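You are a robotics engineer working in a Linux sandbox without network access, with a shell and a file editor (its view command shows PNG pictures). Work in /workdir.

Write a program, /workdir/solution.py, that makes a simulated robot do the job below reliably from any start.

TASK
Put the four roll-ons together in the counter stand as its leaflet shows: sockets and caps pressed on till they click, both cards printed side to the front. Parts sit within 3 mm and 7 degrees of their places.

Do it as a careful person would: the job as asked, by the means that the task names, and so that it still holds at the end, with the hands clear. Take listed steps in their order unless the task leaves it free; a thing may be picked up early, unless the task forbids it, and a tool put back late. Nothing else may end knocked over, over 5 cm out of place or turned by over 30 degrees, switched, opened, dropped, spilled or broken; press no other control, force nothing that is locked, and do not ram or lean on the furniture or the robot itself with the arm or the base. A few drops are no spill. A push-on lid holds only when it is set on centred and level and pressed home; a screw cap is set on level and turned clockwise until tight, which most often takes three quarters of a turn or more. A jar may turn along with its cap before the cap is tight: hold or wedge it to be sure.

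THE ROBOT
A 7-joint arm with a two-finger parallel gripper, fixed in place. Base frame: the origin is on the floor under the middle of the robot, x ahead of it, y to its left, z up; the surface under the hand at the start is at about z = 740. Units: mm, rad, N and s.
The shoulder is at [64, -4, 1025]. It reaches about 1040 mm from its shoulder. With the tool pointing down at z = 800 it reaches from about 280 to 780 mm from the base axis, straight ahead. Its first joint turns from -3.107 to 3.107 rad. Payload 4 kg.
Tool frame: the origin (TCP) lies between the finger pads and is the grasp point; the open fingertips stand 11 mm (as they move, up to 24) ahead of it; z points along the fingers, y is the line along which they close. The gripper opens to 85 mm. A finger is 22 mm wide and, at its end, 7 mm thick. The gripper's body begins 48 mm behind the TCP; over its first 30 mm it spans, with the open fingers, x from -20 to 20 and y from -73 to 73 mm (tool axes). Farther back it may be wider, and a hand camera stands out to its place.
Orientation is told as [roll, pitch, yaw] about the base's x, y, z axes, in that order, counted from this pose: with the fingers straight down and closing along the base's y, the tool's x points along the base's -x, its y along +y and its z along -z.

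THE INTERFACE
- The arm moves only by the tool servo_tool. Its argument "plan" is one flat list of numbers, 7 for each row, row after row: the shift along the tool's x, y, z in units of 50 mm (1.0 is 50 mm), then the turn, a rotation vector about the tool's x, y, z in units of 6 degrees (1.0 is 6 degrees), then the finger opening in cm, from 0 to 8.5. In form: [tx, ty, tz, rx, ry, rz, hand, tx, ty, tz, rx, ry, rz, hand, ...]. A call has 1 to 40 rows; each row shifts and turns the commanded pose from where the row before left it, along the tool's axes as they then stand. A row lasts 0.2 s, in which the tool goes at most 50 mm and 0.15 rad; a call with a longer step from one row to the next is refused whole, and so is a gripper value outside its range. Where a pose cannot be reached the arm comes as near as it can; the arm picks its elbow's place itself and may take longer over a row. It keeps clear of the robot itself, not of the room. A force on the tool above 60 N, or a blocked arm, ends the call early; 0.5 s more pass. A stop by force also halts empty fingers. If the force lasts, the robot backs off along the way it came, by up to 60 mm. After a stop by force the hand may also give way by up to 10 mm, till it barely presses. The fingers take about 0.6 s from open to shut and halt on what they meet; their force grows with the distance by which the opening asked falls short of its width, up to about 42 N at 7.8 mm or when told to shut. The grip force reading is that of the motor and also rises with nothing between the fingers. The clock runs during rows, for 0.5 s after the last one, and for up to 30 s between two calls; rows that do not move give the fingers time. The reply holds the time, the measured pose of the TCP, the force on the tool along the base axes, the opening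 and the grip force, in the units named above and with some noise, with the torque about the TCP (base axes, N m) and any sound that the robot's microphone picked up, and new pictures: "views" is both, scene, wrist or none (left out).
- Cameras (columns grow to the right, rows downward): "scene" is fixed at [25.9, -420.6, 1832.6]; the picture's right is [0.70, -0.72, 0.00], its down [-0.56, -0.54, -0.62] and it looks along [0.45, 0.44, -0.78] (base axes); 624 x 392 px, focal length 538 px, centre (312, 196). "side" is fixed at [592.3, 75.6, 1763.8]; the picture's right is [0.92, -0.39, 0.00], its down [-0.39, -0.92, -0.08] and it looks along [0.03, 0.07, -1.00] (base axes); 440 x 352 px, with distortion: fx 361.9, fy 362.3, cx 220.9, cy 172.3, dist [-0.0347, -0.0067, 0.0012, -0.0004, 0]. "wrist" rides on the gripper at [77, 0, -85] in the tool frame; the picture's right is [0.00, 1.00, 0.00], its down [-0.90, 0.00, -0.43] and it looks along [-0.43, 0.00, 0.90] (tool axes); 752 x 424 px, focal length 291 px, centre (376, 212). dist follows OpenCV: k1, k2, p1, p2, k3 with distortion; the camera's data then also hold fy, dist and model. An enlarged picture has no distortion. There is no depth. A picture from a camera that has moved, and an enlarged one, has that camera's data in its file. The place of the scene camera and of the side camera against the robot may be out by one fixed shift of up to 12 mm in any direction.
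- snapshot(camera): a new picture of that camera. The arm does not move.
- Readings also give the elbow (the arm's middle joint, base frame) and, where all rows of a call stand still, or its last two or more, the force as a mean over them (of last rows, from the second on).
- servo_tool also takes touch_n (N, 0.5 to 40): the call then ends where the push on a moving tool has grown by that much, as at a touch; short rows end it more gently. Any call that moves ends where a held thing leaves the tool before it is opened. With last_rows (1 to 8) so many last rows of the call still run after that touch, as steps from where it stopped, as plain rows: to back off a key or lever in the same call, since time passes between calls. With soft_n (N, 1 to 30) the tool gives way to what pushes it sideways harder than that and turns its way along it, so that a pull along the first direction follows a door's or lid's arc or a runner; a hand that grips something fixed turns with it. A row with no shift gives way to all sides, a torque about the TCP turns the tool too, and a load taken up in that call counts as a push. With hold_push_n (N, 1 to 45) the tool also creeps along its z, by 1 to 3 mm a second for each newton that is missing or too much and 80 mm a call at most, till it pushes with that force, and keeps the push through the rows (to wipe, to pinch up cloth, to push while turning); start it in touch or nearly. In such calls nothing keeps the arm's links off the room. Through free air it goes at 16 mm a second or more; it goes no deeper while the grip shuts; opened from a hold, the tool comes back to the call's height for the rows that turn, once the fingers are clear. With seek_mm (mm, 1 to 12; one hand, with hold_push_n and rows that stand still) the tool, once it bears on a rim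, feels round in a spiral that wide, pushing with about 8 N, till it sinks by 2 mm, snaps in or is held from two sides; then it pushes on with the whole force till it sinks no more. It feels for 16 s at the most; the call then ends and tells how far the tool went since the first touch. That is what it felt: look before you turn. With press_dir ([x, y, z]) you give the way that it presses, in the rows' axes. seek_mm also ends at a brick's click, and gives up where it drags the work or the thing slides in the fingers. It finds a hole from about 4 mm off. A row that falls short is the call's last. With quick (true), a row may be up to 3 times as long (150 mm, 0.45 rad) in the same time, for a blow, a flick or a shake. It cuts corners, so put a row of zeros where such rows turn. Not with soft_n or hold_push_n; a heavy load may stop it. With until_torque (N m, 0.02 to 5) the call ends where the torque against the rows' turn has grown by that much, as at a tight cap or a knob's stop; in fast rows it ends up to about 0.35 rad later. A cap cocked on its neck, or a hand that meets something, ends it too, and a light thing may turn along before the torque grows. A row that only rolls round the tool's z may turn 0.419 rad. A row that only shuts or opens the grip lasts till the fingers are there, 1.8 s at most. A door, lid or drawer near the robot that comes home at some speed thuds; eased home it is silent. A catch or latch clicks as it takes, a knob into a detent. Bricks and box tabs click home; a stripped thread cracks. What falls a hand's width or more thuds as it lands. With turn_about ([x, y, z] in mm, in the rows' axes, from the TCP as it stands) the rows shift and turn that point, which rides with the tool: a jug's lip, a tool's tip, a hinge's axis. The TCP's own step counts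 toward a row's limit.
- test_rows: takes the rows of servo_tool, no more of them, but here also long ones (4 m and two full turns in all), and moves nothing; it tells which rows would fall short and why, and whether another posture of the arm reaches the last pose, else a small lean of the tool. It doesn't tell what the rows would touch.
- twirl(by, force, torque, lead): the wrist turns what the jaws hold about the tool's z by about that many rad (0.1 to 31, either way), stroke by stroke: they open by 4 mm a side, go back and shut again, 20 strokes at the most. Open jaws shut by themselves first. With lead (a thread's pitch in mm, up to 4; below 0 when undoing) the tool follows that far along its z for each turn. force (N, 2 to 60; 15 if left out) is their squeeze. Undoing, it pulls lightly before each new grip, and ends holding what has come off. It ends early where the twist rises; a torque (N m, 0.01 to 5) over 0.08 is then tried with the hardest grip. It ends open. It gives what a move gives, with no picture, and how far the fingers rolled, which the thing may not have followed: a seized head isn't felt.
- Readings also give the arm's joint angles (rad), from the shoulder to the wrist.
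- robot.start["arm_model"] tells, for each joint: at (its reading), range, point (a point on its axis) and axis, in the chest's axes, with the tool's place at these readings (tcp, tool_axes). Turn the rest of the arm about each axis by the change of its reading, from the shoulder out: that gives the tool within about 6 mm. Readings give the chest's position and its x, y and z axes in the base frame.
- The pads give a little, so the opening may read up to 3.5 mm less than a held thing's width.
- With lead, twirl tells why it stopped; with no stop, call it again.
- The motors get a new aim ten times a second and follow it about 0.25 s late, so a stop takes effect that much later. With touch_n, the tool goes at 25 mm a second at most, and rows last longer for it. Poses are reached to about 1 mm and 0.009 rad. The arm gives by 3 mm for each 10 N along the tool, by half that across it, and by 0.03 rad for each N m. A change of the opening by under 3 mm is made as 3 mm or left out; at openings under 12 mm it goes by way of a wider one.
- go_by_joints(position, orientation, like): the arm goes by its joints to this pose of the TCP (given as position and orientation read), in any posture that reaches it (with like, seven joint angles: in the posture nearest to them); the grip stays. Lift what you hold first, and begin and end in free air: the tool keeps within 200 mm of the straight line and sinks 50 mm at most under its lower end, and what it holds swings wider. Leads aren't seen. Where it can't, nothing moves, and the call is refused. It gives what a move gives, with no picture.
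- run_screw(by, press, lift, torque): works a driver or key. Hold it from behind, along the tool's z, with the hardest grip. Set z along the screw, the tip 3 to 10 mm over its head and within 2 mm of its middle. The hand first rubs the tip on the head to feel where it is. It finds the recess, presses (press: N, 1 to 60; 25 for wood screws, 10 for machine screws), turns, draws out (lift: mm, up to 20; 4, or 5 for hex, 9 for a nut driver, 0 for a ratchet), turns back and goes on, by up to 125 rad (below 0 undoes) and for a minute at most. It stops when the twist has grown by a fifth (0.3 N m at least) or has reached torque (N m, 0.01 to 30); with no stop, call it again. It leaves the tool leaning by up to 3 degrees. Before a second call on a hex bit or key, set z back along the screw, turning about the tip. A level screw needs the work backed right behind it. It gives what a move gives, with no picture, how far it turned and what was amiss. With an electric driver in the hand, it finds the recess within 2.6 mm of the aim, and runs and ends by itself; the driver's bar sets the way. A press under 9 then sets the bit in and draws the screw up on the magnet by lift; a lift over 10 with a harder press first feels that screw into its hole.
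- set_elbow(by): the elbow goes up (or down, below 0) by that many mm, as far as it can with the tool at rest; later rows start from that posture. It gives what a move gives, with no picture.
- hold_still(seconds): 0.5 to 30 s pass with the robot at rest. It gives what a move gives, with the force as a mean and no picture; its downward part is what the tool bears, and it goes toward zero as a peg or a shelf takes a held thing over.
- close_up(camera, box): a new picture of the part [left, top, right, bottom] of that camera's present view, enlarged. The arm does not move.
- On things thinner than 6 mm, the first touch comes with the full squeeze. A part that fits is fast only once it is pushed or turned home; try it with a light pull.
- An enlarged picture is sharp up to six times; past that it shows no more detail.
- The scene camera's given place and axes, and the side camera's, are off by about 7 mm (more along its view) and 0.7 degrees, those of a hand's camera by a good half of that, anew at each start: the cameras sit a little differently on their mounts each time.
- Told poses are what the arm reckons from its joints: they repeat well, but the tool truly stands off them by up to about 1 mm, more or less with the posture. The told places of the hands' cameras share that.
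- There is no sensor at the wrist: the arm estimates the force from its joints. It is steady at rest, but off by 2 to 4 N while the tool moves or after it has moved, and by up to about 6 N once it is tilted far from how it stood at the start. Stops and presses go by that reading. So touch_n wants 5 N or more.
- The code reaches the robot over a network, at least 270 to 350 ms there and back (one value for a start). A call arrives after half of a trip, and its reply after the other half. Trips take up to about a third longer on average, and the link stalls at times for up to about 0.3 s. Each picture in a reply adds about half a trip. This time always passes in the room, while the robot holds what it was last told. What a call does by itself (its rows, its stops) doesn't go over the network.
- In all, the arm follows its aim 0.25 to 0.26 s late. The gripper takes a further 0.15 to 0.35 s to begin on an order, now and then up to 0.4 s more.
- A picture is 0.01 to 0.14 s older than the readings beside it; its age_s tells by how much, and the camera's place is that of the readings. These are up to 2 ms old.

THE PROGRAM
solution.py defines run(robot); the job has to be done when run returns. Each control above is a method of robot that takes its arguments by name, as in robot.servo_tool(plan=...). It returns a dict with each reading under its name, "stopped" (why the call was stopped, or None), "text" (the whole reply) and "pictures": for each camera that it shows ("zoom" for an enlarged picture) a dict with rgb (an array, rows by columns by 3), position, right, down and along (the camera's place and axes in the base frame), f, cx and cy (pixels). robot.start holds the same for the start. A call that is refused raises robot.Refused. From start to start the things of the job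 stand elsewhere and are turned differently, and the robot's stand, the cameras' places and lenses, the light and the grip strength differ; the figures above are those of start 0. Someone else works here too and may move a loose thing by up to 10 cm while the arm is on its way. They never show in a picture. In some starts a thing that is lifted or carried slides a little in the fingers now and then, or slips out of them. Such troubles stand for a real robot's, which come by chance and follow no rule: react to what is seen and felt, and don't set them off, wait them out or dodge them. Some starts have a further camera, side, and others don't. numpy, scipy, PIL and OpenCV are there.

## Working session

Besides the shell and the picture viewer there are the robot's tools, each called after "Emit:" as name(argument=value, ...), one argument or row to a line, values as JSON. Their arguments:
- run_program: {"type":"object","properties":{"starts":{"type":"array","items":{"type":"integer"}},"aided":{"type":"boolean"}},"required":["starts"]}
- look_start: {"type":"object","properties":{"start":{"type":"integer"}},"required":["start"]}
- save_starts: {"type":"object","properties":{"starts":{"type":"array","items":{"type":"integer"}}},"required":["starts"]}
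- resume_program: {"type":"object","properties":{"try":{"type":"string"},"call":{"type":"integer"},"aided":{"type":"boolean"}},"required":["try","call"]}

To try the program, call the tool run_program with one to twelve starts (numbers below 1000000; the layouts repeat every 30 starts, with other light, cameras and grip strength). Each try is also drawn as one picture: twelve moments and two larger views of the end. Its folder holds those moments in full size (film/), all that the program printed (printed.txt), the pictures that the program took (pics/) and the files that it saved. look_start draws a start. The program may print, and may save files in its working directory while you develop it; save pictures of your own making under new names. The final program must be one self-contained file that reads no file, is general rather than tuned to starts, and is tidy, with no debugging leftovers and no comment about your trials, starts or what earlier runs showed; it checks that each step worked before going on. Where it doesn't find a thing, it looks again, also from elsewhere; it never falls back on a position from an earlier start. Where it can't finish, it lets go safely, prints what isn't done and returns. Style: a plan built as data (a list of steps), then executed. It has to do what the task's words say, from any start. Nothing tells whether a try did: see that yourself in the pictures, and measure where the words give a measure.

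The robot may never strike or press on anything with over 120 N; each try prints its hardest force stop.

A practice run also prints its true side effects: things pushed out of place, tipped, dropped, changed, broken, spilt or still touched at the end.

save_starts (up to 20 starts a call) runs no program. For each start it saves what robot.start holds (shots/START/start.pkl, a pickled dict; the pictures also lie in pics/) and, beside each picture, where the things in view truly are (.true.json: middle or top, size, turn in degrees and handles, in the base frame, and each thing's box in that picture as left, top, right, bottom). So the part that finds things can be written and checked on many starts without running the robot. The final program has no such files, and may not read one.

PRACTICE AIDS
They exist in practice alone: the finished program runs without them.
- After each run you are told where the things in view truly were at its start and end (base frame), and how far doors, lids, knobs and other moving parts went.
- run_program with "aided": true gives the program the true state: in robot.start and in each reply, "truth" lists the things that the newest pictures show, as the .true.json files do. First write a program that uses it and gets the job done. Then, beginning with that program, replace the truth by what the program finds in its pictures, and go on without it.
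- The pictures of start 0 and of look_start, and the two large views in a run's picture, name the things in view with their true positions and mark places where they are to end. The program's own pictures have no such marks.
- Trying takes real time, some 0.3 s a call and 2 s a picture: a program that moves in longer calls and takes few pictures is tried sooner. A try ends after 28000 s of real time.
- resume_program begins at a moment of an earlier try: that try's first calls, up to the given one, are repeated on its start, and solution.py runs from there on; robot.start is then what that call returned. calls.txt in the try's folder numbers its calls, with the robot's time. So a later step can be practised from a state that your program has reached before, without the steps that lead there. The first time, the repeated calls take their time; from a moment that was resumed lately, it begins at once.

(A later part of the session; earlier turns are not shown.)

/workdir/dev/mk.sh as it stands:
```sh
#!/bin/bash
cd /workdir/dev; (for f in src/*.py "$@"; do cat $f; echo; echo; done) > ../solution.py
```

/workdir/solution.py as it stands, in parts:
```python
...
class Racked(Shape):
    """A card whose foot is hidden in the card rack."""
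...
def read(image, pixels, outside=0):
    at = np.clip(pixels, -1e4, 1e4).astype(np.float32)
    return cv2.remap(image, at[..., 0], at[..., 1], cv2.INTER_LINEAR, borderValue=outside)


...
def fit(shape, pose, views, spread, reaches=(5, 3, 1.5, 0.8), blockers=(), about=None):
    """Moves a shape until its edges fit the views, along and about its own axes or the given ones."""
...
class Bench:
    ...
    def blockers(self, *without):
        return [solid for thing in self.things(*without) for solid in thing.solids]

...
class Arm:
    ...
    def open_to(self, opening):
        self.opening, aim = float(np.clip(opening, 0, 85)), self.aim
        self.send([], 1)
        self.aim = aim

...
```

```bash
cd /workdir/dev/src; cat 60_arm.py 65_plan.py
```

```text
# ---------------------------------------------------------------- the arm

SHOULDER = np.array([60.0, 0, 1025])
UPPER_ARM, FOREARM, HAND = 420.8, 314.4, 309.5
DOWN = frame(turn=np.pi * Y)


def tool_frame(position, spin, lean=(0, 0)):
    """The tool spun about the vertical, then leant so that the fingers point along lean."""
    return frame(position, (lean[1], -lean[0], 0)) @ frame(turn=spin * Z) @ DOWN


def bearing(point):
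    return np.arctan2(point[1] - SHOULDER[1], point[0] - SHOULDER[0])


def attitude(T, roll=0.0):
    """Position, spin and lean of a tool frame, with the spin nearest to that roll of the wrist."""
    lean = np.arccos(np.clip(-T[2, 2], -1, 1)) * unit(T[:2, 2])
    spin = heading(frame(turn=(-lean[1], lean[0], 0)) @ T @ DOWN)
    near = bearing(T[:3, 3]) + roll - np.pi
    return np.array([*T[:3, 3], near + wrap(spin - near), *lean])


def reachable(T, margin=1.0):
    """Whether the arm, elbow up, has this pose well away from its limits and singular postures."""
    wrist = T[:3, 3] - HAND * T[:3, 2] - SHOULDER
    span = length(wrist)
    if not 243 + 22 * margin < span < 734 - 10 * margin:
        return False
    upper, fore = (np.arcsin(wrist[2] / span) + way * np.arccos((a ** 2 + span ** 2 - b ** 2) / (2 * a * span))
                   for way, a, b in ((1, UPPER_ARM, FOREARM), (-1, FOREARM, UPPER_ARM)))
    x, y, z = (np.cos(fore) * unit(wrist * [1, 1, 0]) + np.sin(fore) * Z) @ T[:3, :3]
    roll = max(abs(np.arctan2(y, x)), abs(attitude(T)[3] - bearing(T[:3, 3]) + np.pi))
    return np.cos(upper) > 0.1 * margin and 0.15 * margin < np.arccos(z) < 2.04 - 0.1 * margin and roll < 3.1 - 0.3 * margin


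def between(start, goals, step, roll=0.0):
    """Tool frames through the goals, at most step mm and 0.13 rad apart."""
    start, poses = attitude(start, roll), []
    for end in map(attitude, goals):
        count = int(np.ceil(max(length((end - start)[:3]) / step, length((end - start)[3:]) / 0.13, 1e-6)))
        poses += [tool_frame(at[:3], at[3], at[4:]) for at in np.linspace(start, end, count + 1)[1:]]
        start = end
    return poses


class Arm:
    """Moves the tool between frames and keeps the newest readings.

    Rows count from the commanded pose, which is never told: aim is the estimate of it.
    """

    def __init__(self, robot):
        self.robot, self.camera, self.heard = robot, Camera(), []
        self.take(robot.start)
        self.aim, self.opening = self.pose, min(85.0, self.width)

    def take(self, reply):
        turn = Rotation.from_euler('xyz', reply['orientation']).as_matrix()
        self.pose = frame(reply['position'], turn) @ DOWN
        self.width, self.joints, self.elbow = reply['width'], reply['joint angles'], np.array(reply['elbow'])
        self.roll = self.joints[6]
        self.heard += [reply['heard']] if reply.get('heard') else []
        self.stopped = reply['stopped']

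    def send(self, poses, rest, **options):
        """Runs through the poses and rests; tells whether the tool stands at the last one."""
        poses = [self.aim] + poses
        poses += poses[-1:] * rest
        for first in range(0, len(poses) - 1, 40):
            rows = [inverse(a) @ b for a, b in zip(poses[first:first + 40], poses[first + 1:])]
            plan = [[*row[:3, 3] / 50, *turn_of(row) / np.radians(6), self.opening / 10] for row in rows]
            self.take(self.robot.servo_tool(plan=np.ravel(plan).tolist(), **options))
            error = inverse(poses[first + len(rows)]) @ self.pose
            if self.stopped or length(error[:3, 3]) > 10:
                break
        error = inverse(poses[-1]) @ self.pose
        turned, there = length(turn_of(error)) < 0.02, length(error[:3, 3]) < 2
        if turned and there and not self.stopped:
            self.aim = poses[-1] @ frame(0.25 * error[:3, 3], 0.25 * turn_of(error))
            return True
        self.aim = frame(self.pose[:3, 3], (poses[-1] if turned else self.pose)[:3, :3])
        return False

    def move(self, *goals, step=40, rest=2, **options):
        """Goes through the goals; tells whether it got there without a stop."""
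        if self.send(between(self.aim, goals, step, self.roll), rest, **options):
            return True
        return not self.stopped and self.send(between(self.aim, goals[-1:], step, self.roll), rest, **options)

    def open_to(self, opening):
        self.opening, aim = float(np.clip(opening, 0, 85)), self.aim
        self.send([], 1)
        self.aim = aim

    def raise_elbow(self):
        """Brings the elbow back on top where it has drifted to a side."""
        if abs((self.elbow - SHOULDER) @ np.cross(Z, direction(bearing(apply(self.pose, -HAND * Z))))) > 50:
            self.take(self.robot.set_elbow(by=400))
            self.aim = self.pose

    def unwind(self):
        """Takes the plain posture for the present pose, if the joints are wound against each other."""
        if max(abs(self.joints[2]), abs(self.joints[4])) > 0.9:
            turn = Rotation.from_matrix((self.pose @ DOWN)[:3, :3]).as_euler('xyz')
            self.take(self.robot.go_by_joints(position=self.pose[:3, 3].tolist(), orientation=turn.tolist(),
                                              like=[0, 0.3, 0, 1.6, 0, 0.8, 0]))
            self.aim = self.pose

    def clicked(self):
        return any(word in sound for sound in self.heard for word in ('snap', 'click'))

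    def push(self, force, **options):
        """Presses straight down, whichever way the tool leans."""
        self.send([], 4, hold_push_n=force, press_dir=(-self.aim[2, :3]).tolist(), **options)

    def view(self, around=None, radius=0):
        """A picture from the hand; with a point, an enlarged one of what lies within radius of it."""
        if around is None:
            return View(self.robot.snapshot(camera='wrist')['pictures']['wrist'], self.camera, self.width)
        x, y, z = apply(inverse(self.pose @ CAMERA_IN_TOOL @ self.camera.mount), around)
        size = np.array([752, 424])
        half = size / 2 * np.clip(291 * radius / max(z, 1) / 212, 1 / 6, 1)
        middle = np.clip(size / 2 + 291 * np.array([x, y]) / max(z, 1), half, size - half)
        box = np.round([*middle - half, *middle + half]).astype(int).tolist()
        return View(self.robot.close_up(camera='wrist', box=box)['pictures']['zoom'], self.camera, self.width)
# ---------------------------------------------------------------- the plan

# width: between the pads; pinch: height of the grip on the part; lowest: height of the fingertips.
Hold = namedtuple('Hold', 'width pinch lowest')

# holds: the best first; depth: how far it goes into its seat; slack: how far above home it may seem to rest;
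# press: the forces tried in turn until it clicks; lean: its tilt to the front as it goes in.
Handling = namedtuple('Handling', 'holds depth slack press lean', defaults=((), 0.0))
HANDLING = {
    PLATE: Handling([Hold(16, 11, 3.5)], depth=12, slack=3),
    BOTTLE: Handling([Hold(37, 38, 22), Hold(30, 60, 53.5)], depth=16, slack=3),
    SOCKET: Handling([Hold(30.5, 14, 7)], depth=8, slack=3, press=(28, 34, 40)),
    BALL: Handling([Hold(25, 12.5, 6.5)], depth=14, slack=11),
    CAP: Handling([Hold(36.5, 24, 9)], depth=28, slack=3.5, press=(20, 28, 36)),
    HEADER: Handling([Hold(3, 113, 99)], depth=16, slack=9),
    TICKET: Handling([Hold(3, 35, 30)], depth=10, slack=5.5, lean=0.17),
}

# The part goes to the place 'at' in the frame of the part named by 'on'.
Step = namedtuple('Step', 'name shape on at')


def make_plan():
    """The leaflet's steps in their order; each row is filled from its middle outward."""
    wells = (1, 2, 0, 3)
    plan = [Step('plate', PLATE, 'stand', (0, 0, STAND.deck))]
    plan += [Step(f'bottle {n + 1}', BOTTLE, 'plate', (PLATE.wells[n], 0, 0)) for n in wells]
    plan += [Step(f'socket {n + 1}', SOCKET, f'bottle {n + 1}', (0, 0, 56)) for n in wells]
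    plan += [Step(f'ball {n + 1}', BALL, f'socket {n + 1}', (0, 0, 6.5)) for n in wells]
    plan += [Step(f'cap {n + 1}', CAP, f'socket {n + 1}', (0, 0, -4)) for n in wells]
    plan += [Step('header card', HEADER, 'stand', (0, 45, STAND.deck))]
    plan += [Step('ticket', TICKET, 'stand', (0, -46, STAND.deck))]
    return plan


# ---------------------------------------------------------------- grips and routes

class Grip(namedtuple('Grip', 'cost pose width opening rise tip')):
    """A way to hold a part.

    pose: the tool in the part's frame; opening: of the fingers as they come; rise: how far
    they back off to be clear of it; tip: by how much a card is tipped about its foot as they shut.
    """

    def on(self, thing):
        return thing.pose @ frame(turn=self.tip * X) @ self.pose


def pinching(width, height, spin, pitch, aside, inside):
    """The tool with its fingertips that far past a point on the part's axis."""
    return tool_frame(height * Z, spin) @ frame(turn=pitch * Y) @ frame((aside, 0, inside - fingertip(width)))


def degrees(last, step):
    return np.radians(np.arange(-last, last + 1, step))


def turns(shape):
    """The turns about its own z that leave a part looking the same."""
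    return np.radians(np.arange(0, 360, 15) if shape.turned else (0, 180) if shape is PLATE else (0,))


@lru_cache(None)
def mounting_grips(shape):
    """The grips that leave a part's foot free for its seat. The plate is taken by the web between two wells."""
    spins = (0, np.pi) if shape.flat else turns(shape) + np.pi / 2 * (shape is PLATE)
    pitches = degrees(60, 15)[4:] if shape.flat else degrees(60, 5) if shape.turned else degrees(15, 15)
    grips = []
    for (rank, hold), spin, pitch in itertools.product(enumerate(HANDLING[shape].holds), spins, pitches):
        aside = 7 * np.sin(pitch)
        inside = (hold.pinch - hold.lowest - (11 - abs(aside)) * abs(np.sin(pitch))) / np.cos(pitch)
        pose = pinching(hold.width, hold.pinch, spin, pitch, aside + 25 * (shape is HEADER and pitch == 0), inside)
        if inside > 2 and Thing(shape, np.eye(4)).distance(apply(pose, HAND_BODY)).min() > 5:
            for tip in degrees(21 * shape.flat, 3):
                opening = hold.width + (28 if shape is PLATE else 11 if tip else 16) + 2 * shape.height * abs(np.sin(tip))
                grips.append(Grip((pitch / 0.26) ** 2 + (tip / 0.1) ** 2 + 6 * rank, pose, hold.width, round(opening),
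                                  max(shape.height - hold.lowest + 12, 32), tip))
    return [grip for grip in grips if grip.opening < 80]


def turning_grips(thing):
    """The grips across a round part that lies or stands on its head."""
    width, height = HANDLING[thing.shape].holds[0].width, thing.shape.height
    for spin, pitch in itertools.product(turns(thing.shape), degrees(180, 7.5)):
        _, slope, down = (thing.pose @ pinching(width, 0, spin, pitch, 0, 0))[2, :3]
        if down < -0.45 and abs(slope) < 0.6:
            for share, inside in itertools.product((0.4, 0.55, 0.7), (3, 7)):
                yield Grip(40 * slope ** 2 + 10 * abs(share - 0.55) + (7 - inside) / 2,
                           pinching(width, share * height, spin, pitch, 0, inside), width, round(width + 16), 50, 0)


def raised(pose, by):
    return shifted(pose, by * Z)


def above(tool, by):
    """The tool moved as nearly upward as the faces of its pads allow."""
    return shifted(tool, by * unit(Z - tool[2, 1] * tool[:3, 1]))


def routes(start, goal, middle):
    """Ways from start to goal: higher or lower, and more or less drawn toward the table's middle."""
    for rise, pull in itertools.product((0, 25, 50, 90, 140, 200), (0, 60, 130)):
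        z = max(start[2, 3], goal[2, 3]) + rise
        ends = [above(pose, z - pose[2, 3]) for pose in (start, goal)]
        inner = [shifted(pose, pull * unit((middle - pose[:3, 3]) * [1, 1, 0])) for pose in ends]
        yield [pose for pose in (ends[0], *inner, ends[1]) if reachable(pose)] + [goal], rise / 50 + pull / 100


def vantages(target):
    """Poses of the tool from which its camera looks at a point, as (the camera's place, pose)."""
    out = direction(bearing(target))
    for height, back, aside in itertools.product((230, 330), (0, 120, -90, 230), (-150, 150, 0, -75, 75)):
        eye = target - back * out + aside * np.cross(Z, out) + height * Z
        tools = [tool_frame((0, 0, 0), bearing(target) - np.pi, (lean + np.arctan2(back, height)) * out)
                 for lean in (0.36, 0.2, 0.05)]
        poses = [shifted(tool, eye - apply(tool, CAMERA_IN_TOOL[:3, 3])) for tool in tools]
        yield from [(eye, pose) for pose in poses if reachable(pose)][:1]
```

```bash
cd /workdir/dev/src; cat 70_job.py
```

```text
# ---------------------------------------------------------------- doing the job

HOME = tool_frame((550, 40, 1060), -np.pi, (0.36, 0))
ATTEMPTS = 5


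class Trouble(Exception):
    """Something did not go as planned."""


class Job:
    def __init__(self, robot):
        self.arm, self.bench = Arm(robot), Bench()
        self.held = self.grip = self.origin = None
        self.fallen, self.flaws = {}, []

    # -------- getting about

    def travel(self, goal):
        """Takes the hand, with what it holds, to the goal by the safest short route."""
        arm, points = self.arm, hand_points(round(self.grip.width if self.held else self.arm.opening))
        if self.held:
            points = np.vstack([points, apply(self.in_hand, self.held.shape.surface)])
        best = None
        for route, effort in routes(arm.aim, goal, self.bench.middle):
            if best is None or effort < best[0]:
                poses = between(arm.aim, route, 30, arm.roll)
                cost = effort + self.bench.risk(poses, points).sum() + 50 * sum(not reachable(p, 0.5) for p in poses)
                best = (cost, route) if best is None or cost < best[0] else best
        note('travel', round(best[0], 1), len(best[1]), goal[:3, 3], np.degrees(attitude(goal)[3:]))
        if not arm.move(*best[1], step=22 if self.held else 45):
            raise Trouble(f'the hand did not get where it was sent ({arm.stopped})')
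        arm.raise_elbow()

    def go_home(self):
        arm = self.arm
        arm.raise_elbow()
        arm.move(raised(arm.aim, max(0, 1000 - arm.aim[2, 3])), HOME)
        arm.open_to(85)
        arm.raise_elbow()
        arm.unwind()

    # -------- looking

    def look(self):
        view = self.arm.view()
        self.bench.carve(view)
        return view

    def look_round(self, target, radius):
        """Enlarged pictures of a spot from up to three sides."""
        bench, views = self.bench, []
        spots = [(unit(eye - target), bench.openness(target, eye), pose) for eye, pose in vantages(target)
                 if bench.risk([pose], hand_points(85))[0] < 3]
        if not spots:
            raise Trouble('no room to look at a part')
        self.arm.open_to(85)
        for _ in range(min(3, len(spots))):
            taken = [unit(view.pose[:3, 3] - target) for view in views]
            self.travel(max(spots, key=lambda s: s[1] * min([0.6] + [length(s[0] - way) for way in taken]))[2])
            views.append(self.arm.view(target, radius))
        return views

    def survey(self, attempt):
        """Pictures of the whole table; each attempt takes them from other places."""
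        arm, bench = self.arm, self.bench
        self.go_home()
        views = [arm.view()]
        arm.camera.table_colour = table_colour(views[0].rgb) if not bench.built else arm.camera.table_colour
        bench.carve(views[0])
        shift = 45 * np.sin(2.0 * attempt)
        for x, z, lean, way in ((490, 1050, 0.15, 1), (660, 1050, 0.44, -1), (590, 1000, 0.8, 1)):
            right, left = max(100 - bench.edges[2], -300), bench.edges[0] - 100 - abs(shift) / 2
            for y in (np.linspace(right, left, 4) + shift * np.array([1, 1, 1, 0]))[::way]:
                poses = [tool_frame((x - back, y, z - 15 * (attempt % 3)), -np.pi, (lean, 0)) for back in range(0, 200, 25)]
                for pose in [pose for pose in poses if reachable(pose)][:1]:
                    arm.move(pose)
                    arm.raise_elbow()
                    views.append(self.look())
        return views

    def prepare(self, attempt):
        """Finds the stand, calibrates the camera on it and finds the parts."""
        arm, bench = self.arm, self.bench
        bench.built.clear()
        views = self.survey(attempt)
        places = candidates(STAND, views, bench.level)
        if not places or places[0][0] < 0.7:
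            raise Trouble('no stand in sight')
        stand = bench.built['stand'] = Thing(STAND, places[0][1])
        close = []
        for offset, spin, lean in (((0, 0, 160), -0.5, 0), ((-40, 0, 160), -1, 0.6), ((0, 0, 160), -1.5, 0)):
            self.travel(tool_frame(stand.pose[:3, 3] + offset, spin * np.pi, (lean, 0)))
            close += [arm.view(), arm.view(stand.middle, 110)]
        found = calibrate(arm.camera, stand.pose, close[::2] + close[1::2] + views)
        if found.share < 0.75:
            raise Trouble('the stand does not look as expected')
        stand.pose, bench.level = found.pose, found.pose[2, 3]
        bench.take_stock(list(HANDLING), views + close[::2])

    def inspect_card(self, card):
        """Measures a card in its rack and tells its printed side."""
        views, blockers = self.look_round(card.middle, card.size + 25), self.bench.blockers(card)
        found = fit(Racked(card.shape), card.pose, views, (6, 6, 3, 0.05, 0.01, 0.05), (8, 5, 3, 1.5, 0.8), blockers)
        note('card', round(found.share, 2), found.seen, (inverse(card.pose) @ found.pose)[:3, 3], found.pose[:3, 3], np.degrees(turn_of(found.pose)))
        side = print_side(Thing(card.shape, found.pose), views, blockers)
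        if found.share < 0.55 or side == 0:
            raise Trouble(f'the {card.shape.name} is not where it was')
        card.pose = found.pose @ frame(turn=np.pi * Z * (side < 0))
        self.look()

    def check_stand(self):
        """Follows the stand, and all that is built on it, to where the hand's camera sees it."""
        bench, stand = self.bench, self.bench.built['stand']
        blockers = bench.blockers(stand) + Thing(self.held.shape, self.arm.pose @ self.in_hand).solids
        found = fit(STAND, stand.pose, [self.arm.view()], (2, 2, 0, 0, 0, 0.01), (4, 2, 1, 0.6), blockers)
        note('stand', round(found.share, 2), found.seen, (inverse(stand.pose) @ found.pose)[:2, 3])
        if found.share < 0.35:
            raise Trouble('the stand is not where it was')
        bench.move_stand(found.pose)

    # -------- taking a part

    def choose(self, things, grips, placings):
        """The part, the grip on it and the part's goal that leave the hand most room.

        placings(grip) lists the poses in which the tool could let go, with their costs.
        """
        known, best = {}, (1000,)
        for grip, thing in itertools.product(sorted(grips, key=lambda g: g.cost), things):
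            poses = [grip.on(thing), above(grip.on(thing), grip.rise)] if grip.cost < best[0] else []
            if poses and all(map(reachable, poses)):
                cost = grip.cost + self.bench.risk(poses, hand_points(grip.opening), [thing]).max()
                kind = tuple(np.round(grip.pose[2] if thing.shape.turned else grip.pose, 3).flat)
                if cost < best[0] and kind not in known:
                    known[kind] = placings(grip)
                for risk, goal in known[kind] if cost < best[0] else []:
                    total = cost + risk + 0.3 * abs(attitude(goal)[3] - attitude(poses[0])[3])
                    if total < best[0]:
                        best = (total, thing, grip, goal @ inverse(grip.pose))
        if len(best) == 1:
            raise Trouble('no such part can be reached')
        note('choose', round(best[0], 1), best[1].pose[:3, 3], np.degrees(attitude(best[2].on(best[1]))[3:]), best[2].width, round(np.degrees(best[2].tip)))
        return best[1:]

    def holding(self):
        return self.held is not None and abs(self.arm.width - self.grip.width) < min(4, self.grip.width / 2)

    def check_grip(self):
        """Measures how the held part sits in the fingers."""
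        arm, shape = self.arm, self.held.shape
        if not self.holding():
            raise Trouble(f'the {shape.name} is not in the fingers')
        view = arm.view(Thing(shape, arm.pose @ self.in_hand).middle, self.held.size + 10)
        found = fit(shape, view.tool @ inverse(self.grip.pose), [view], (3, 1, 3, 0.01, 0.06, 0.01),
                    (8, 5, 3, 1.5, 0.8, 0.5), about=view.tool @ frame(15 * Z))
        note('grip', round(found.share, 2), found.seen, (inverse(view.tool) @ found.pose @ self.grip.pose)[:3, 3], np.degrees(turn_of(inverse(view.tool) @ found.pose @ self.grip.pose)))
        if found.share > 0.45:
            self.in_hand = inverse(view.tool) @ found.pose

    def take(self, thing, grip):
        """Looks at the part from just above, grips it and lifts it."""
        arm, bench, shape = self.arm, self.bench, thing.shape
        arm.open_to(grip.opening)
        self.travel(above(grip.on(thing), grip.rise))
        views = [self.look(), arm.view(thing.middle, thing.size + 10)]
        spread = (0.5 if shape.flat else 6, 6, 4 * (shape is BALL), 0.05 * shape.flat, 0,
                  0.05 * (not shape.turned or tilt_of(thing.pose) > 0.3))
        bench.loose.remove(thing)
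        found = fit(Racked(shape) if shape.flat else shape, thing.pose, views, spread, blockers=bench.blockers(),
                    about=frame(thing.pose[:3, 3], heading(thing.pose) * Z))
        note('found', round(found.share, 2), found.seen, (inverse(thing.pose) @ found.pose)[:3, 3])
        if found.share < 0.55:
            raise Trouble(f'the {shape.name} is not where it was')
        thing.pose = found.pose
        goal = grip.on(thing)
        arm.move(above(goal, grip.rise - 7), goal, step=5, touch_n=8)
        if length((arm.pose - goal)[:3, 3]) > 2.5:
            arm.move(above(goal, grip.rise))
            raise Trouble(f'the fingers met something beside the {shape.name}')
        for opening in range(grip.opening - 12, 8, -8) if grip.tip else ():
            arm.open_to(opening)
        arm.open_to(0)
        self.held, self.grip = thing, grip._replace(pose=grip.pose @ inverse(goal) @ arm.pose)
        self.in_hand = inverse(self.grip.pose)
        if not arm.move(above(goal, grip.rise), step=10):
            raise Trouble(f'the {shape.name} did not come up ({arm.stopped})')
        self.check_grip()

    def tool_for(self, pose):
        """Where the tool is when the held part has this pose."""
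        return pose @ inverse(self.in_hand)

    def release(self, way):
        arm = self.arm
        arm.open_to(self.grip.width + (20 if self.held.shape is PLATE else 10))
        self.held = None
        arm.move(shifted(arm.aim, self.grip.rise * way), step=10)

    # -------- setting a part in

    def seat_of(self, step, turn=0):
        return self.bench.built[step.on].pose @ frame(step.at, turn * Z)

    def entry(self, step, turn, gap):
        """The part's pose on its way in, gap mm from home."""
        how = HANDLING[step.shape]
        return self.seat_of(step, turn) @ frame(how.depth * Z / 2, how.lean * X) @ frame((gap - how.depth / 2) * Z)

    def gap(self, step):
        return (inverse(self.entry(step, 0, 0)) @ self.arm.pose @ self.in_hand)[2, 3]

    def seatings(self, step, grip):
        """The tool's poses at which a part so held can be set in, with their risks."""
        poses = [self.entry(step, turn, 0) @ grip.pose for turn in turns(step.shape)
                 if all(reachable(self.entry(step, turn, gap) @ grip.pose) for gap in (0, HANDLING[step.shape].depth + 20))]
        under = [t for t in self.bench.things() if t.shape.turned and length((t.pose - self.seat_of(step))[:2, 3]) < 9]
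        return list(zip(self.bench.risk(poses, hand_points(round(grip.width + 10)), under), poses)) if poses else []

    def insert(self, step, turn):
        """Lowers the held part into its seat, trying a little aside where it meets an edge."""
        arm, how = self.arm, HANDLING[step.shape]
        self.travel(self.tool_for(self.entry(step, turn, how.depth + 20)))
        self.check_stand()
        asides = (np.outer([3, -3, 6, -6, 9, -9], X) if step.shape.flat
                  else 1.6 * direction(np.radians([0, 180, 90, 270, 45, 225, 135, 315])))
        for aside in [0 * X, 0 * X, *asides]:
            self.check_grip()
            start, end = (self.tool_for(self.entry(step, turn, gap) @ frame(aside)) for gap in (how.depth + 5, -4))
            arm.move(start, step=10)
            arm.move(end, step=3, touch_n=6)
            note('gap', round(self.gap(step), 1), (inverse(self.entry(step, turn, 0)) @ arm.pose @ self.in_hand)[:2, 3])
            if self.gap(step) < how.slack and self.holding():
                return
            arm.move(start, step=10)
        raise Trouble(f'the {step.shape.name} does not go in')

    def press(self, step):
        """Presses the held part home, harder and harder until it clicks."""
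        for force in HANDLING[step.shape].press:
            if not self.arm.clicked():
                self.arm.push(force)
                note('press', force, self.arm.heard, round(self.gap(step), 1))
        if not self.arm.clicked():
            raise Trouble(f'the {step.shape.name} does not click')

    def check_seated(self, step, turn=0):
        """Measures the part in its seat and enters it as built."""
        shape, seat = step.shape, self.seat_of(step, turn)
        thing = Thing(shape, seat)
        self.bench.built.pop(step.name, None)
        starts = [seat @ frame(turn=a * X) for a in ((0, 5 / shape.height, -5 / shape.height) if shape.flat else (0,))]
        spread = (1.5, 0.5 if shape.flat else 1.5, 1.5, 0.1 * shape.flat, 0, 0.01 * (not shape.turned))
        blockers = [s for t in self.bench.things() if t.distance(thing.middle) > 4 for s in t.solids]
        for look in (lambda *spot: [self.arm.view(*spot)], self.look_round):
            self.bench.built[step.name] = thing
            views = look(thing.middle, thing.size + 10)
            found = best_of(fit(shape, start, views, spread, (3, 1.5, 0.8, 0.5), blockers) for start in starts)
            off = (inverse(seat) @ found.pose)[:3, 3]
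            note('seated', round(found.share, 2), found.seen, off, np.degrees(turn_of(inverse(seat) @ found.pose)))
            if found.share > (0.25 if shape is BALL else 0.4) and length(off) < 3.5:
                thing.pose = found.pose if shape.flat else seat @ frame(off * [1, 1, 0])
                return
        del self.bench.built[step.name]
        self.fallen[shape] = thing.middle
        raise Trouble(f'the {shape.name} is not in its seat')

    def fence(self, step, y, z, opening):
        """The tool's pose with the fingertips on both sides of a card, y and z from its top's place."""
        lean = frame(turn=1.35 * HANDLING[step.shape].lean * X) @ frame(turn=self.grip.pose[:3, :3])
        return self.seat_of(step) @ frame((0, y, step.shape.height + z)) @ lean @ frame(-fingertip(opening) * Z)

    def stand_up(self, step):
        """Guides a card upright between loose fingers, so that it stands free in its slot."""
        arm, shape = self.arm, step.shape
        middle, top = 3.2 * HANDLING[shape].lean, -HANDLING[shape].lean
        for attempt in range(12):
            if attempt:
                arm.open_to(16)
                self.travel(self.fence(step, top, 20, 16))
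                arm.move(self.fence(step, top, 8, 16), self.fence(step, top, -4, 16), step=4, touch_n=6)
                arm.open_to(0)
            arm.open_to(6)
            self.held = None
            y = middle - np.sign(top) * (0.7, 0.7, 1.2, 0.2)[attempt % 4]
            arm.move(self.fence(step, y, -4, 6), step=1, rest=5)
            arm.move(self.fence(step, y, 3, 6), step=1, rest=0)
            arm.move(self.fence(step, y, 20, 6), step=10, rest=4)
            self.check_seated(step)
            top = apply(inverse(self.seat_of(step)) @ self.bench.built[step.name].pose, shape.height * Z)[1]
            note('top', round(top, 1), round(y, 1))
            if abs(top) < 2.2:
                return
        self.flaws.append(f'the {shape.name} leans in its slot')

    def fetch(self, step):
        """Takes a part for the step; returns the turn that it is to have in its seat."""
        bench = self.bench
        things = [t for t in bench.loose if t.shape is step.shape]
        for card in things if step.shape.flat else ():
            self.inspect_card(card)
        in_the_way = [t for t in things if bench.built['stand'].distance(t.middle) < t.shape.height]
        thing, grip, goal = self.choose(in_the_way or things, mounting_grips(step.shape), partial(self.seatings, step))
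        self.take(thing, grip)
        return heading(inverse(self.entry(step, 0, 0)) @ goal)

    def mount(self, step, attempt):
        """Does one step of the plan."""
        if attempt:
            self.recover(step.shape, attempt)
        turn = 0 if self.held else self.fetch(step)
        self.arm.heard.clear()
        self.insert(step, turn)
        if HANDLING[step.shape].press:
            self.press(step)
        if step.shape.flat:
            self.stand_up(step)
        else:
            self.release(Z)
            self.check_seated(step, turn)

    # -------- getting over troubles

    def set_down(self, pose):
        """Lowers the held part until it stands on what is under it, and lets go."""
        self.travel(self.tool_for(raised(pose, 30)))
        self.check_grip()
        self.arm.move(self.tool_for(raised(pose, 8)), self.tool_for(raised(pose, -6)), step=4, touch_n=6)
        self.release(Z)

    def restings(self, thing, grip):
        """The tool's poses at which a part so held can be put down: upright, or else lying handily."""
        shape, poses, costs = thing.shape, [], []
        tilts = [(a, (a / 0.17) ** 2) for a in degrees(20, 10)] + [(a, 40) for a in np.radians([-90, -80, 80, 90])]
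        for spot, spin, (tilt, cost) in itertools.product(self.spots, degrees(180, 30)[1:], tilts):
            pose = frame(turn=spin * Z) @ frame(turn=tilt * grip.pose[:3, 1])
            foot = apply(pose, shape.height / 2 * Z) * [1, 1, 0] + apply(pose, shape.surface)[:, 2].min() * Z
            tool = shifted(pose, spot - foot) @ grip.pose
            if tool[2, 2] < -0.45 and reachable(tool) and reachable(raised(tool, grip.rise)):
                poses.append(tool)
                costs.append(cost + 10 * abs(pose[:3, 2] @ direction(bearing(spot))))
        return list(zip(costs + self.bench.risk(poses, hand_points(grip.opening), [thing]), poses)) if poses else []

    def turn_over(self, thing):
        """Stands a fallen part up, or at least lays it so that it can be; returns where it then is."""
        self.spots = self.bench.free_spots(thing)
        _, grip, goal = self.choose([thing], turning_grips(thing), partial(self.restings, thing))
        self.take(thing, grip)
        thing.pose = goal
        self.set_down(goal)
        return thing.middle

    def retrieve(self, shape, views):
        """Looks for a part that has gone astray and leaves it upright."""
        bench = self.bench
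        for point in bench.strays(shape, views, self.fallen.get(shape)):
            for _ in range(4):
                thing = bench.examine(shape, point, self.look_round(point, 65 if shape.turned else 150))
                if thing is None:
                    break
                bench.loose.append(thing)
                if not shape.turned or tilt_of(thing.pose) < 0.3:
                    return
                self.fallen[shape] = point = self.turn_over(thing)

    def free_hand(self):
        """Gets the hand clear, and puts back what it holds unless that is a card."""
        arm = self.arm
        if self.held:
            arm.open_to(0)
            if not self.holding():
                self.fallen[self.held.shape], self.held = arm.pose[:3, 3], None
        arm.move(above(arm.aim, 45), step=10)
        if self.held and not self.held.shape.flat:
            self.fallen[self.held.shape] = self.held.middle
            self.set_down(self.held.pose)
        self.travel(HOME)

    def recover(self, shape, attempt):
        """Finds out anew where everything is."""
        bench = self.bench
        self.free_hand()
        views = [self.arm.view()] if self.held else self.survey(attempt)
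        bench.follow_stand(views)
        if not self.held:
            bench.take_stock([s for s in HANDLING if s not in self.fallen], views)
            if bench.count(shape) < shape.count:
                self.retrieve(shape, views)

    def withdraw(self):
        """Lets go of whatever is still held and takes the hand away."""
        for _ in range(2):
            with suppress(Trouble):
                self.free_hand()
                if self.held:
                    self.set_down(frame(self.bench.free_spots(self.held)[0], heading(self.held.pose) * Z))
                    self.travel(HOME)
                return


def persist(name, action):
    """Runs action(attempt) until it gets through; tells whether it did."""
    for attempt in range(ATTEMPTS):
        note('====', name, attempt)
        try:
            action(attempt)
            return True
        except Trouble as trouble:
            note('TROUBLE', trouble)
            print(f'{name}: {trouble}')
    return False


def run(robot):
    job, plan = Job(robot), make_plan()
    if persist('looking round', job.prepare):
        while plan and persist(plan[0].name, partial(job.mount, plan[0])):
            plan.pop(0)
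    job.withdraw()
    undone = job.flaws + [step.name for step in plan]
    print('Not done: ' + ', '.join(undone) if undone else 'All steps are done.')
```

```bash
cd /workdir/dev/src; python3 - <<'E'
import re
s=open('70_job.py').read()
s=s.replace("""        bench.loose.remove(thing)
        found = fit(Racked(shape) if shape.flat else shape, thing.pose, views, spread, blockers=bench.blockers(),""","""        found = fit(Racked(shape) if shape.flat else shape, thing.pose, views, spread, blockers=bench.blockers(thing),""")
s=s.replace("""        arm.open_to(0)
        self.held, self.grip = thing,""","""        arm.open_to(0)
        bench.loose.remove(thing)
        self.held, self.grip = thing,""")
s=s.replace("self.held = self.grip = self.origin = None","self.held = self.grip = self.in_hand = None")
open('70_job.py','w').write(s)
E
cd ..; ./mk.sh dbg.py; python3 -c "
import ast;ast.parse(open('/workdir/solution.py').read())"; cat core.py | head -60
```

```text
import glob as _g, pickle, sys
def note(*a): print(*a)
for _f in sorted(_g.glob('/workdir/dev/src/*.py')): exec(compile(open(_f).read(),_f,'exec'))
sys.path.insert(0,'/workdir')
from mont import mont
np.set_printoptions(suppress=True,precision=3,linewidth=170)
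def load(run,cam=None):
    cam=cam or Camera(); out={}; w=85
    for i,(tag,r,p,R) in enumerate(pickle.load(open(f'/workdir/runs/{run}/log.pkl','rb'))):
        w=r.get('width',w)
        for k,c in r.get('pictures',{}).items():
            if k=='wrist' or (k=='zoom' and tag!='zoom_scene'): out[i]=View(c,cam,w); out[i].tag=tag
    return out,cam
def draw(view,items,reach=None,s=1):
    im=cv2.resize(np.ascontiguousarray(view.rgb[...,::-1]),None,fx=s,fy=s,interpolation=cv2.INTER_CUBIC)
    for shape,pose in items:
        sg=Sighting(view,view.pose,shape,pose,[] if isinstance(shape,Pads) else view.hand); m=match_edges(sg,reach or 1)
        at=view.project(apply(pose,m.points))
        for a,t,w in zip(at,m.targets,m.weight):
            a=((a+.5)*s-.5)*16; t=((t+.5)*s-.5)*16
            if reach and w>0: cv2.line(im,tuple(a.astype(int)),tuple(t.astype(int)),(255,255,0),1,cv2.LINE_AA,4)
            cv2.circle(im,tuple(a.astype(int)),12,(255,0,255) if w>0 else (0,0,255),-1,cv2.LINE_AA,4)
    return im
import json, os
def loadrun(run,cam=None):
    """views of a debug run, by call number (as in notes.txt)"""
    cam=cam or Camera(); out={}; w=85
    L=pickle.load(open(f'/workdir/runs/{run}/calls.pkl','rb')); files=sorted(_g.glob(f'/workdir/runs/{run}/pics/*.png'))
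    files=[f for f in files if not os.path.basename(f).startswith('000')]; k=0
    for i,(n,kw,r) in enumerate(L,1):
        w=r.get('width',w)
        if n in('snapshot','close_up'):
            c=json.load(open(files[k][:-3]+'json')); c['rgb']=cv2.imread(files[k])[...,::-1].copy()
            out[i]=View(c,cam,w); out[i].file=files[k]; k+=1
    return out,cam
```

Emit:
run_program(
  starts=[1,4,7,9],
)

```text
start 1: the program ran to its end; ended at 350 s after 174 calls; force stops 0; side effects: none; picture: runs/019_start1/film.png
truly, at the start (base frame, mm): wooden counter stand middle [583.0, 68.0, 756.0], turned -92.0 degrees; green well plate middle [366.0, 21.0, 748.0], turned 35.0 degrees; green header card middle [596.0, 438.0, 810.0], turned -3.0 degrees; yellow ticket middle [462.0, 444.0, 768.0], turned -3.0 degrees; brown roll-on bottle middle [710.0, 81.0, 772.0], turned -133.0 degrees; white roller ball middle [355.0, -157.0, 752.0], turned -152.0 degrees; brown roll-on bottle middle [406.0, 351.0, 772.0], turned 71.0 degrees; white roller ball middle [684.0, -18.0, 752.0], turned 97.0 degrees; brown roll-on bottle middle [413.0, 271.0, 772.0], turned 2.0 degrees; white roller ball middle [705.0, -232.0, 752.0], turned -123.0 degrees; brown roll-on bottle middle [498.0, 362.0, 772.0], turned 135.0 degrees; white roller ball middle [707.0, 197.0, 752.0], turned 129.0 degrees; white ball socket middle [406.0, 189.0, 750.0], turned -67.0 degrees; orange cap middle [457.0, -207.0, 760.0], turned -100.0 degrees; white ball socket middle [474.0, 205.0, 750.0], turned 86.0 degrees; orange cap middle [565.0, -218.0, 760.0], turned -67.0 degrees
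truly, at the end (base frame, mm): wooden counter stand middle [583.0, 68.0, 756.0], turned -92.0 degrees; green well plate middle [366.0, 21.0, 748.0], turned 35.0 degrees; green header card middle [596.0, 438.0, 810.0], turned -3.0 degrees; yellow ticket middle [462.0, 444.0, 768.0], turned -3.0 degrees; brown roll-on bottle middle [710.0, 81.0, 772.0], turned -133.0 degrees; white roller ball middle [355.0, -157.0, 752.0], turned -152.0 degrees; brown roll-on bottle middle [406.0, 351.0, 772.0], turned 71.0 degrees; white roller ball middle [684.0, -18.0, 752.0], turned 97.0 degrees; brown roll-on bottle middle [413.0, 271.0, 772.0], turned 2.0 degrees; white roller ball middle [705.0, -232.0, 752.0], turned -123.0 degrees; brown roll-on bottle middle [498.0, 362.0, 772.0], turned 135.0 degrees; white roller ball middle [707.0, 197.0, 752.0], turned 129.0 degrees; white ball socket middle [406.0, 189.0, 750.0], turned -67.0 degrees; orange cap middle [457.0, -207.0, 760.0], turned -100.0 degrees; white ball socket middle [474.0, 205.0, 750.0], turned 86.0 degrees; orange cap middle [565.0, -218.0, 760.0], turned -67.0 degrees
looking round: the hand did not get where it was sent (None)
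looking round: the hand did not get where it was sent (None)
looking round: the hand did not get where it was sent (None)
looking round: the hand did not get where it was sent (None)
looking round: the hand did not get where it was sent (None)
Not done: plate, bottle 2, bottle 3, bottle 1, bottle 4, socket 2, socket 3, socket 1, socket 4, ball 2, ball 3, ball 1, ball 4, cap 2, cap 3, cap 1, cap 4, header card, ticket

start 4: the program ran to its end; ended at 1022 s after 488 calls; force stops 0; side effects: none; picture: runs/019_start4/film.png
truly, at the start (base frame, mm): wooden counter stand middle [615.0, 70.0, 756.0], turned -90.0 degrees; green well plate middle [377.0, 129.0, 748.0], turned 166.0 degrees; green header card middle [738.0, 454.0, 810.0], turned -1.0 degrees; yellow ticket middle [604.0, 454.0, 768.0], turned -1.0 degrees; brown roll-on bottle middle [716.0, 191.0, 772.0], turned -85.0 degrees; white roller ball middle [498.0, -23.0, 752.0], turned 107.0 degrees; brown roll-on bottle middle [413.0, 361.0, 772.0], turned 42.0 degrees; white roller ball middle [730.0, -103.0, 759.0], turned -58.0 degrees; brown roll-on bottle middle [722.0, -20.0, 772.0], turned -76.0 degrees; white roller ball middle [469.0, -322.0, 752.0], turned -80.0 degrees; brown roll-on bottle middle [502.0, 340.0, 772.0], turned 8.0 degrees; white roller ball middle [424.0, 29.0, 752.0], turned -107.0 degrees; white ball socket middle [566.0, 318.0, 750.0], turned -117.0 degrees; orange cap middle [421.0, -140.0, 760.0], turned -17.0 degrees; white ball socket middle [500.0, 285.0, 750.0], turned -74.0 degrees; orange cap middle [509.0, -179.0, 760.0], turned -100.0 degrees
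truly, at the end (base frame, mm): wooden counter stand middle [615.0, 70.0, 756.0], turned -90.0 degrees; green well plate middle [616.0, 71.0, 764.0], turned 90.0 degrees; green header card middle [660.0, 73.0, 825.0], turned -90.0 degrees; yellow ticket middle [570.0, 71.0, 776.0], turned -90.0 degrees; brown roll-on bottle middle [616.0, 45.0, 788.0], turned -85.0 degrees; white roller ball middle [615.0, -11.0, 831.0], turned 105.0 degrees; brown roll-on bottle middle [616.0, 152.0, 788.0], turned 42.0 degrees; white roller ball middle [615.0, 152.0, 831.0], turned -11.0 degrees; brown roll-on bottle middle [616.0, 98.0, 788.0], turned -107.0 degrees; white roller ball middle [616.0, 98.0, 831.0], turned -79.0 degrees; brown roll-on bottle middle [615.0, -11.0, 788.0], turned 10.0 degrees; white roller ball middle [616.0, 45.0, 831.0], turned -106.0 degrees; white ball socket middle [616.0, 45.0, 822.0], turned -117.0 degrees; orange cap middle [616.0, 98.0, 828.0], turned -17.0 degrees; white ball socket middle [616.0, 98.0, 822.0], turned -76.0 degrees; orange cap middle [616.0, 45.0, 828.0], turned -100.0 degrees
looking round: the hand did not get where it was sent (None)
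looking round: the hand did not get where it was sent (None)
All steps are done.

start 7: the program ran to its end; ended at 355 s after 174 calls; force stops 0; side effects: none; picture: runs/019_start7/film.png
truly, at the start (base frame, mm): wooden counter stand middle [600.0, 45.0, 756.0], turned -92.0 degrees; green well plate middle [495.0, 70.0, 748.0], turned -90.0 degrees; green header card middle [743.0, 432.0, 810.0], turned -7.0 degrees; yellow ticket middle [609.0, 446.0, 768.0], turned -7.0 degrees; brown roll-on bottle middle [366.0, 242.0, 772.0], turned 108.0 degrees; white roller ball middle [365.0, 45.0, 752.0], turned -56.0 degrees; brown roll-on bottle middle [362.0, 112.0, 772.0], turned -86.0 degrees; white roller ball middle [705.0, 28.0, 752.0], turned -111.0 degrees; brown roll-on bottle middle [934.0, 275.0, 772.0], turned 76.0 degrees; white roller ball middle [583.0, -209.0, 752.0], turned 75.0 degrees; brown roll-on bottle middle [703.0, 102.0, 772.0], turned 67.0 degrees; white roller ball middle [815.0, -296.0, 752.0], turned 174.0 degrees; white ball socket middle [471.0, 234.0, 750.0], turned -114.0 degrees; orange cap middle [416.0, -102.0, 760.0], turned -108.0 degrees; white ball socket middle [590.0, 263.0, 750.0], turned -76.0 degrees; orange cap middle [503.0, -226.0, 760.0], turned -77.0 degrees
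truly, at the end (base frame, mm): wooden counter stand middle [600.0, 45.0, 756.0], turned -92.0 degrees; green well plate middle [495.0, 70.0, 748.0], turned -90.0 degrees; green header card middle [743.0, 432.0, 810.0], turned -7.0 degrees; yellow ticket middle [609.0, 446.0, 768.0], turned -7.0 degrees; brown roll-on bottle middle [366.0, 242.0, 772.0], turned 108.0 degrees; white roller ball middle [365.0, 45.0, 752.0], turned -56.0 degrees; brown roll-on bottle middle [362.0, 112.0, 772.0], turned -86.0 degrees; white roller ball middle [705.0, 28.0, 752.0], turned -111.0 degrees; brown roll-on bottle middle [934.0, 275.0, 772.0], turned 76.0 degrees; white roller ball middle [583.0, -209.0, 752.0], turned 75.0 degrees; brown roll-on bottle middle [703.0, 102.0, 772.0], turned 67.0 degrees; white roller ball middle [815.0, -296.0, 752.0], turned 174.0 degrees; white ball socket middle [471.0, 234.0, 750.0], turned -114.0 degrees; orange cap middle [416.0, -102.0, 760.0], turned -108.0 degrees; white ball socket middle [590.0, 263.0, 750.0], turned -76.0 degrees; orange cap middle [503.0, -226.0, 760.0], turned -77.0 degrees
looking round: the hand did not get where it was sent (None)
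looking round: the hand did not get where it was sent (None)
looking round: the hand did not get where it was sent (None)
looking round: the hand did not get where it was sent (None)
looking round: the hand did not get where it was sent (None)
Not done: plate, bottle 2, bottle 3, bottle 1, bottle 4, socket 2, socket 3, socket 1, socket 4, ball 2, ball 3, ball 1, ball 4, cap 2, cap 3, cap 1, cap 4, header card, ticket

start 9: the program ran to its end; ended at 880 s after 352 calls; force stops 0; side effects: none; picture: runs/019_start9/film.png
truly, at the start (base frame, mm): wooden counter stand middle [615.0, 71.0, 756.0], turned -89.0 degrees; green well plate middle [502.0, 78.0, 748.0], turned 87.0 degrees; green header card middle [643.0, 406.0, 810.0], turned 2.0 degrees; yellow ticket middle [510.0, 398.0, 768.0], turned 2.0 degrees; brown roll-on bottle middle [376.0, 267.0, 772.0], turned 85.0 degrees; white roller ball middle [407.0, -251.0, 752.0], turned 84.0 degrees; brown roll-on bottle middle [390.0, 139.0, 772.0], turned -137.0 degrees; white roller ball middle [563.0, -106.0, 752.0], turned -140.0 degrees; brown roll-on bottle middle [633.0, 333.0, 772.0], turned 17.0 degrees; white roller ball middle [720.0, -83.0, 752.0], turned -15.0 degrees; brown roll-on bottle middle [658.0, 470.0, 772.0], turned -180.0 degrees; white roller ball middle [726.0, 115.0, 752.0], turned -19.0 degrees; white ball socket middle [554.0, 326.0, 750.0], turned -82.0 degrees; orange cap middle [425.0, -196.0, 760.0], turned -75.0 degrees; white ball socket middle [513.0, 258.0, 750.0], turned 18.0 degrees; orange cap middle [581.0, -229.0, 760.0], turned -79.0 degrees
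truly, at the end (base frame, mm): wooden counter stand middle [615.0, 71.0, 756.0], turned -89.0 degrees; green well plate middle [615.0, 71.0, 764.0], turned 91.0 degrees; green header card middle [644.0, 399.0, 810.0], turned 2.0 degrees; yellow ticket middle [510.0, 398.0, 768.0], turned 2.0 degrees; brown roll-on bottle middle [614.0, 98.0, 788.0], turned 86.0 degrees; white roller ball middle [407.0, -251.0, 752.0], turned 84.0 degrees; brown roll-on bottle middle [615.0, 44.0, 788.0], turned -136.0 degrees; white roller ball middle [563.0, -106.0, 752.0], turned -140.0 degrees; brown roll-on bottle middle [616.0, -10.0, 788.0], turned 18.0 degrees; white roller ball middle [720.0, -83.0, 752.0], turned -15.0 degrees; brown roll-on bottle middle [658.0, 470.0, 772.0], turned -180.0 degrees; white roller ball middle [726.0, 115.0, 752.0], turned -19.0 degrees; white ball socket middle [554.0, 326.0, 750.0], turned -82.0 degrees; orange cap middle [425.0, -196.0, 760.0], turned -75.0 degrees; white ball socket middle [513.0, 258.0, 750.0], turned 18.0 degrees; orange cap middle [581.0, -229.0, 760.0], turned -79.0 degrees
looking round: the hand did not get where it was sent (None)
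looking round: the hand did not get where it was sent (None)
bottle 4: the bottle is not where it was
bottle 4: the bottle is not where it was
bottle 4: the bottle is not where it was
bottle 4: the bottle is not where it was
bottle 4: the bottle is not where it was
Not done: bottle 4, socket 2, socket 3, socket 1, socket 4, ball 2, ball 3, ball 1, ball 4, cap 2, cap 3, cap 1, cap 4, header card, ticket
```

```bash
cd /workdir; head -30 runs/019_start1/notes.txt; cat dev/jl.py; cd dev; python3 jl.py 019_start1 25 40 0
```

```text
   0 ==== looking round 0
  29 travel 81.0 5 [584.  64. 900.] [-90.   0.  -0.]
  30    !! 53.4 [534.0, 113.0, 999.3] 85.1 {'out of reach, approached as far as the arm can': 'row 15 (row 15: joint 6, 7 at its end (1 is at the shoulder); short by 19.0 mm and 0.122 rad)'}
  31    !! 54.4 [533.7, 112.4, 998.0] 85.1 {'out of reach, approached as far as the arm can': 'row 1 (row 1: joint 6, 7 at its end (1 is at the shoulder); short by 29.0 mm and 0.105 rad)'}
  31 TROUBLE the hand did not get where it was sent (None)
  31 ==== looking round 1
  62 travel 54.2 5 [584.  68. 900.] [-90.   0.  -0.]
  63    !! 121.5 [534.2, 108.2, 984.8] 85.1 {'out of reach, approached as far as the arm can': 'row 15 (row 15: joint 6, 7 at its end (1 is at the shoulder); short by 19.0 mm and 0.14 rad)'}
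  64    !! 122.5 [534.1, 108.9, 983.8] 85.1 {'out of reach, approached as far as the arm can': 'row 1 (row 1: joint 6, 7 at its end (1 is at the shoulder); short by 34.0 mm and 0.122 rad)'}
  64 TROUBLE the hand did not get where it was sent (None)
  64 ==== looking round 2
  97 travel 60.8 5 [584.  64. 900.] [-90.   0.  -0.]
  98    !! 192.1 [468.6, 67.4, 969.0] 85.1 {'out of reach, approached as far as the arm can': 'row 17 (row 17: joint 6, 7 at its end (1 is at the shoulder); short by 15.0 mm and 0.122 rad)'}
  99    !! 193.1 [469.5, 68.6, 968.0] 85.1 {'out of reach, approached as far as the arm can': 'row 1 (row 1: joint 6, 7 at its end (1 is at the shoulder); short by 44.0 mm and 0.087 rad)'}
  99 TROUBLE the hand did not get where it was sent (None)
  99 ==== looking round 3
 101    !! 195.4 [467.9, 68.5, 978.7] 85.1 {'out of reach, approached as far as the arm can': 'row 1 (row 1: joint 6, 7 at its end (1 is at the shoulder); short by 22.0 mm and 0.0 rad)'}
 133 travel 79.2 5 [584.  64. 900.] [-90.   0.  -0.]
 134    !! 268.0 [471.1, 71.9, 1000.4] 85.1 {'out of reach, approached as far as the arm can': 'row 16 (row 16: joint 6, 7 at its end (1 is at the shoulder); short by 3.0 mm and 0.017 rad)'}
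 135    !! 269.1 [471.8, 72.5, 998.1] 85.1 {'out of reach, approached as far as the arm can': 'row 1 (row 1: joint 6, 7 at its end (1 is at the shoulder); short by 36.0 mm and 0.07 rad)'}
 135 TROUBLE the hand did not get where it was sent (None)
 135 ==== looking round 4
 167 travel 51.5 5 [584.  68. 900.] [-90.   0.  -0.]
 168    !! 337.3 [534.8, 109.7, 984.8] 85.1 {'out of reach, approached as far as the arm can': 'row 15 (row 15: joint 6, 7 at its end (1 is at the shoulder); short by 18.0 mm and 0.122 rad)'}
 169    !! 338.3 [534.8, 109.2, 983.5] 85.1 {'out of reach, approached as far as the arm can': 'row 1 (row 1: joint 6, 7 at its end (1 is at the shoulder); short by 34.0 mm and 0.122 rad)'}
 169 TROUBLE the hand did not get where it was sent (None)
 170    !! 340.1 [527.3, 112.4, 1018.2] 85.1 {'out of reach, approached as far as the arm can': 'row 5 (row 5: joint 6, 7 at its end (1 is at the shoulder); short by 10.0 mm and 0.0 rad)'}
 171 travel 0.0 5 [ 550.   40. 1060.] [-180.    20.6   -0. ]
 172    !! 342.8 [526.0, 112.1, 1027.0] 85.1 {'out of reach, approached as far as the arm can': 'row 1 (row 1: joint 6, 7 at its end (1 is at the shoulder); short by 33.0 mm and 0.0 rad)'}
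 174 end, real 295 cpu 14
import pickle,sys,numpy as np
np.set_printoptions(suppress=True,precision=2,linewidth=200)
L=pickle.load(open(f'/workdir/runs/{sys.argv[1]}/calls.pkl','rb'))
a,b=int(sys.argv[2]),int(sys.argv[3]); last=None
for i,(n,kw,r) in enumerate(L,1):
    if a<=i<=b and n not in('snapshot','close_up'):
        q=np.array(r['joint angles'])
        if last is None or np.abs(q-last).max()>float(sys.argv[4]):
            print(i,n[:5],np.round(r['position']).astype(int),np.round(np.degrees(r['orientation'])).astype(int),q,np.round(r['elbow']).astype(int)); last=q
25 servo [ 590  158 1000] [   0   46 -180] [ 0.07  0.33 -0.51  2.03 -1.67 -0.5   1.4 ] [ 191    3 1425]
26 set_e [ 590  158 1000] [   0   46 -180] [ 0.48  0.28  0.01  2.04 -1.79 -0.34  1.47] [ 165   48 1429]
28 servo [ 590  386 1000] [  0  46 180] [ 0.8   0.58 -0.15  1.55 -2.05 -0.79  1.51] [ 223  160 1378]
30 servo [534 113 999] [  10    4 -110] [-0.35  1.3  -2.12  1.59 -1.69 -2.05  3.06] [ 434 -153 1142]
31 servo [534 112 998] [  10    4 -110] [-0.35  1.3  -2.12  1.59 -1.69 -2.05  3.06] [ 434 -155 1141]
33 servo [ 550   41 1060] [   0   20 -180] [-0.7   0.98 -1.93  1.63 -1.89 -1.67  2.08] [ 316 -233 1265]
35 set_e [ 550   41 1060] [   0   21 -180] [-0.56  0.3  -0.89  1.64 -2.75 -0.98  2.72] [ 159  -72 1428]
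36 go_by [ 550   40 1059] [   0   21 -180] [ 0.06  0.2  -0.05  1.66  0.07  0.93 -0.14] [ 143   -1 1437]
38 servo [ 490 -259 1035] [  0   9 180] [-0.48  0.38  0.17  1.43 -0.16  1.22  0.68] [ 197  -78 1415]
40 servo [ 490  -36 1036] [  0   9 180] [-0.06  0.2   0.05  1.67 -0.03  1.11  0.11] [ 145  -10 1437]
```

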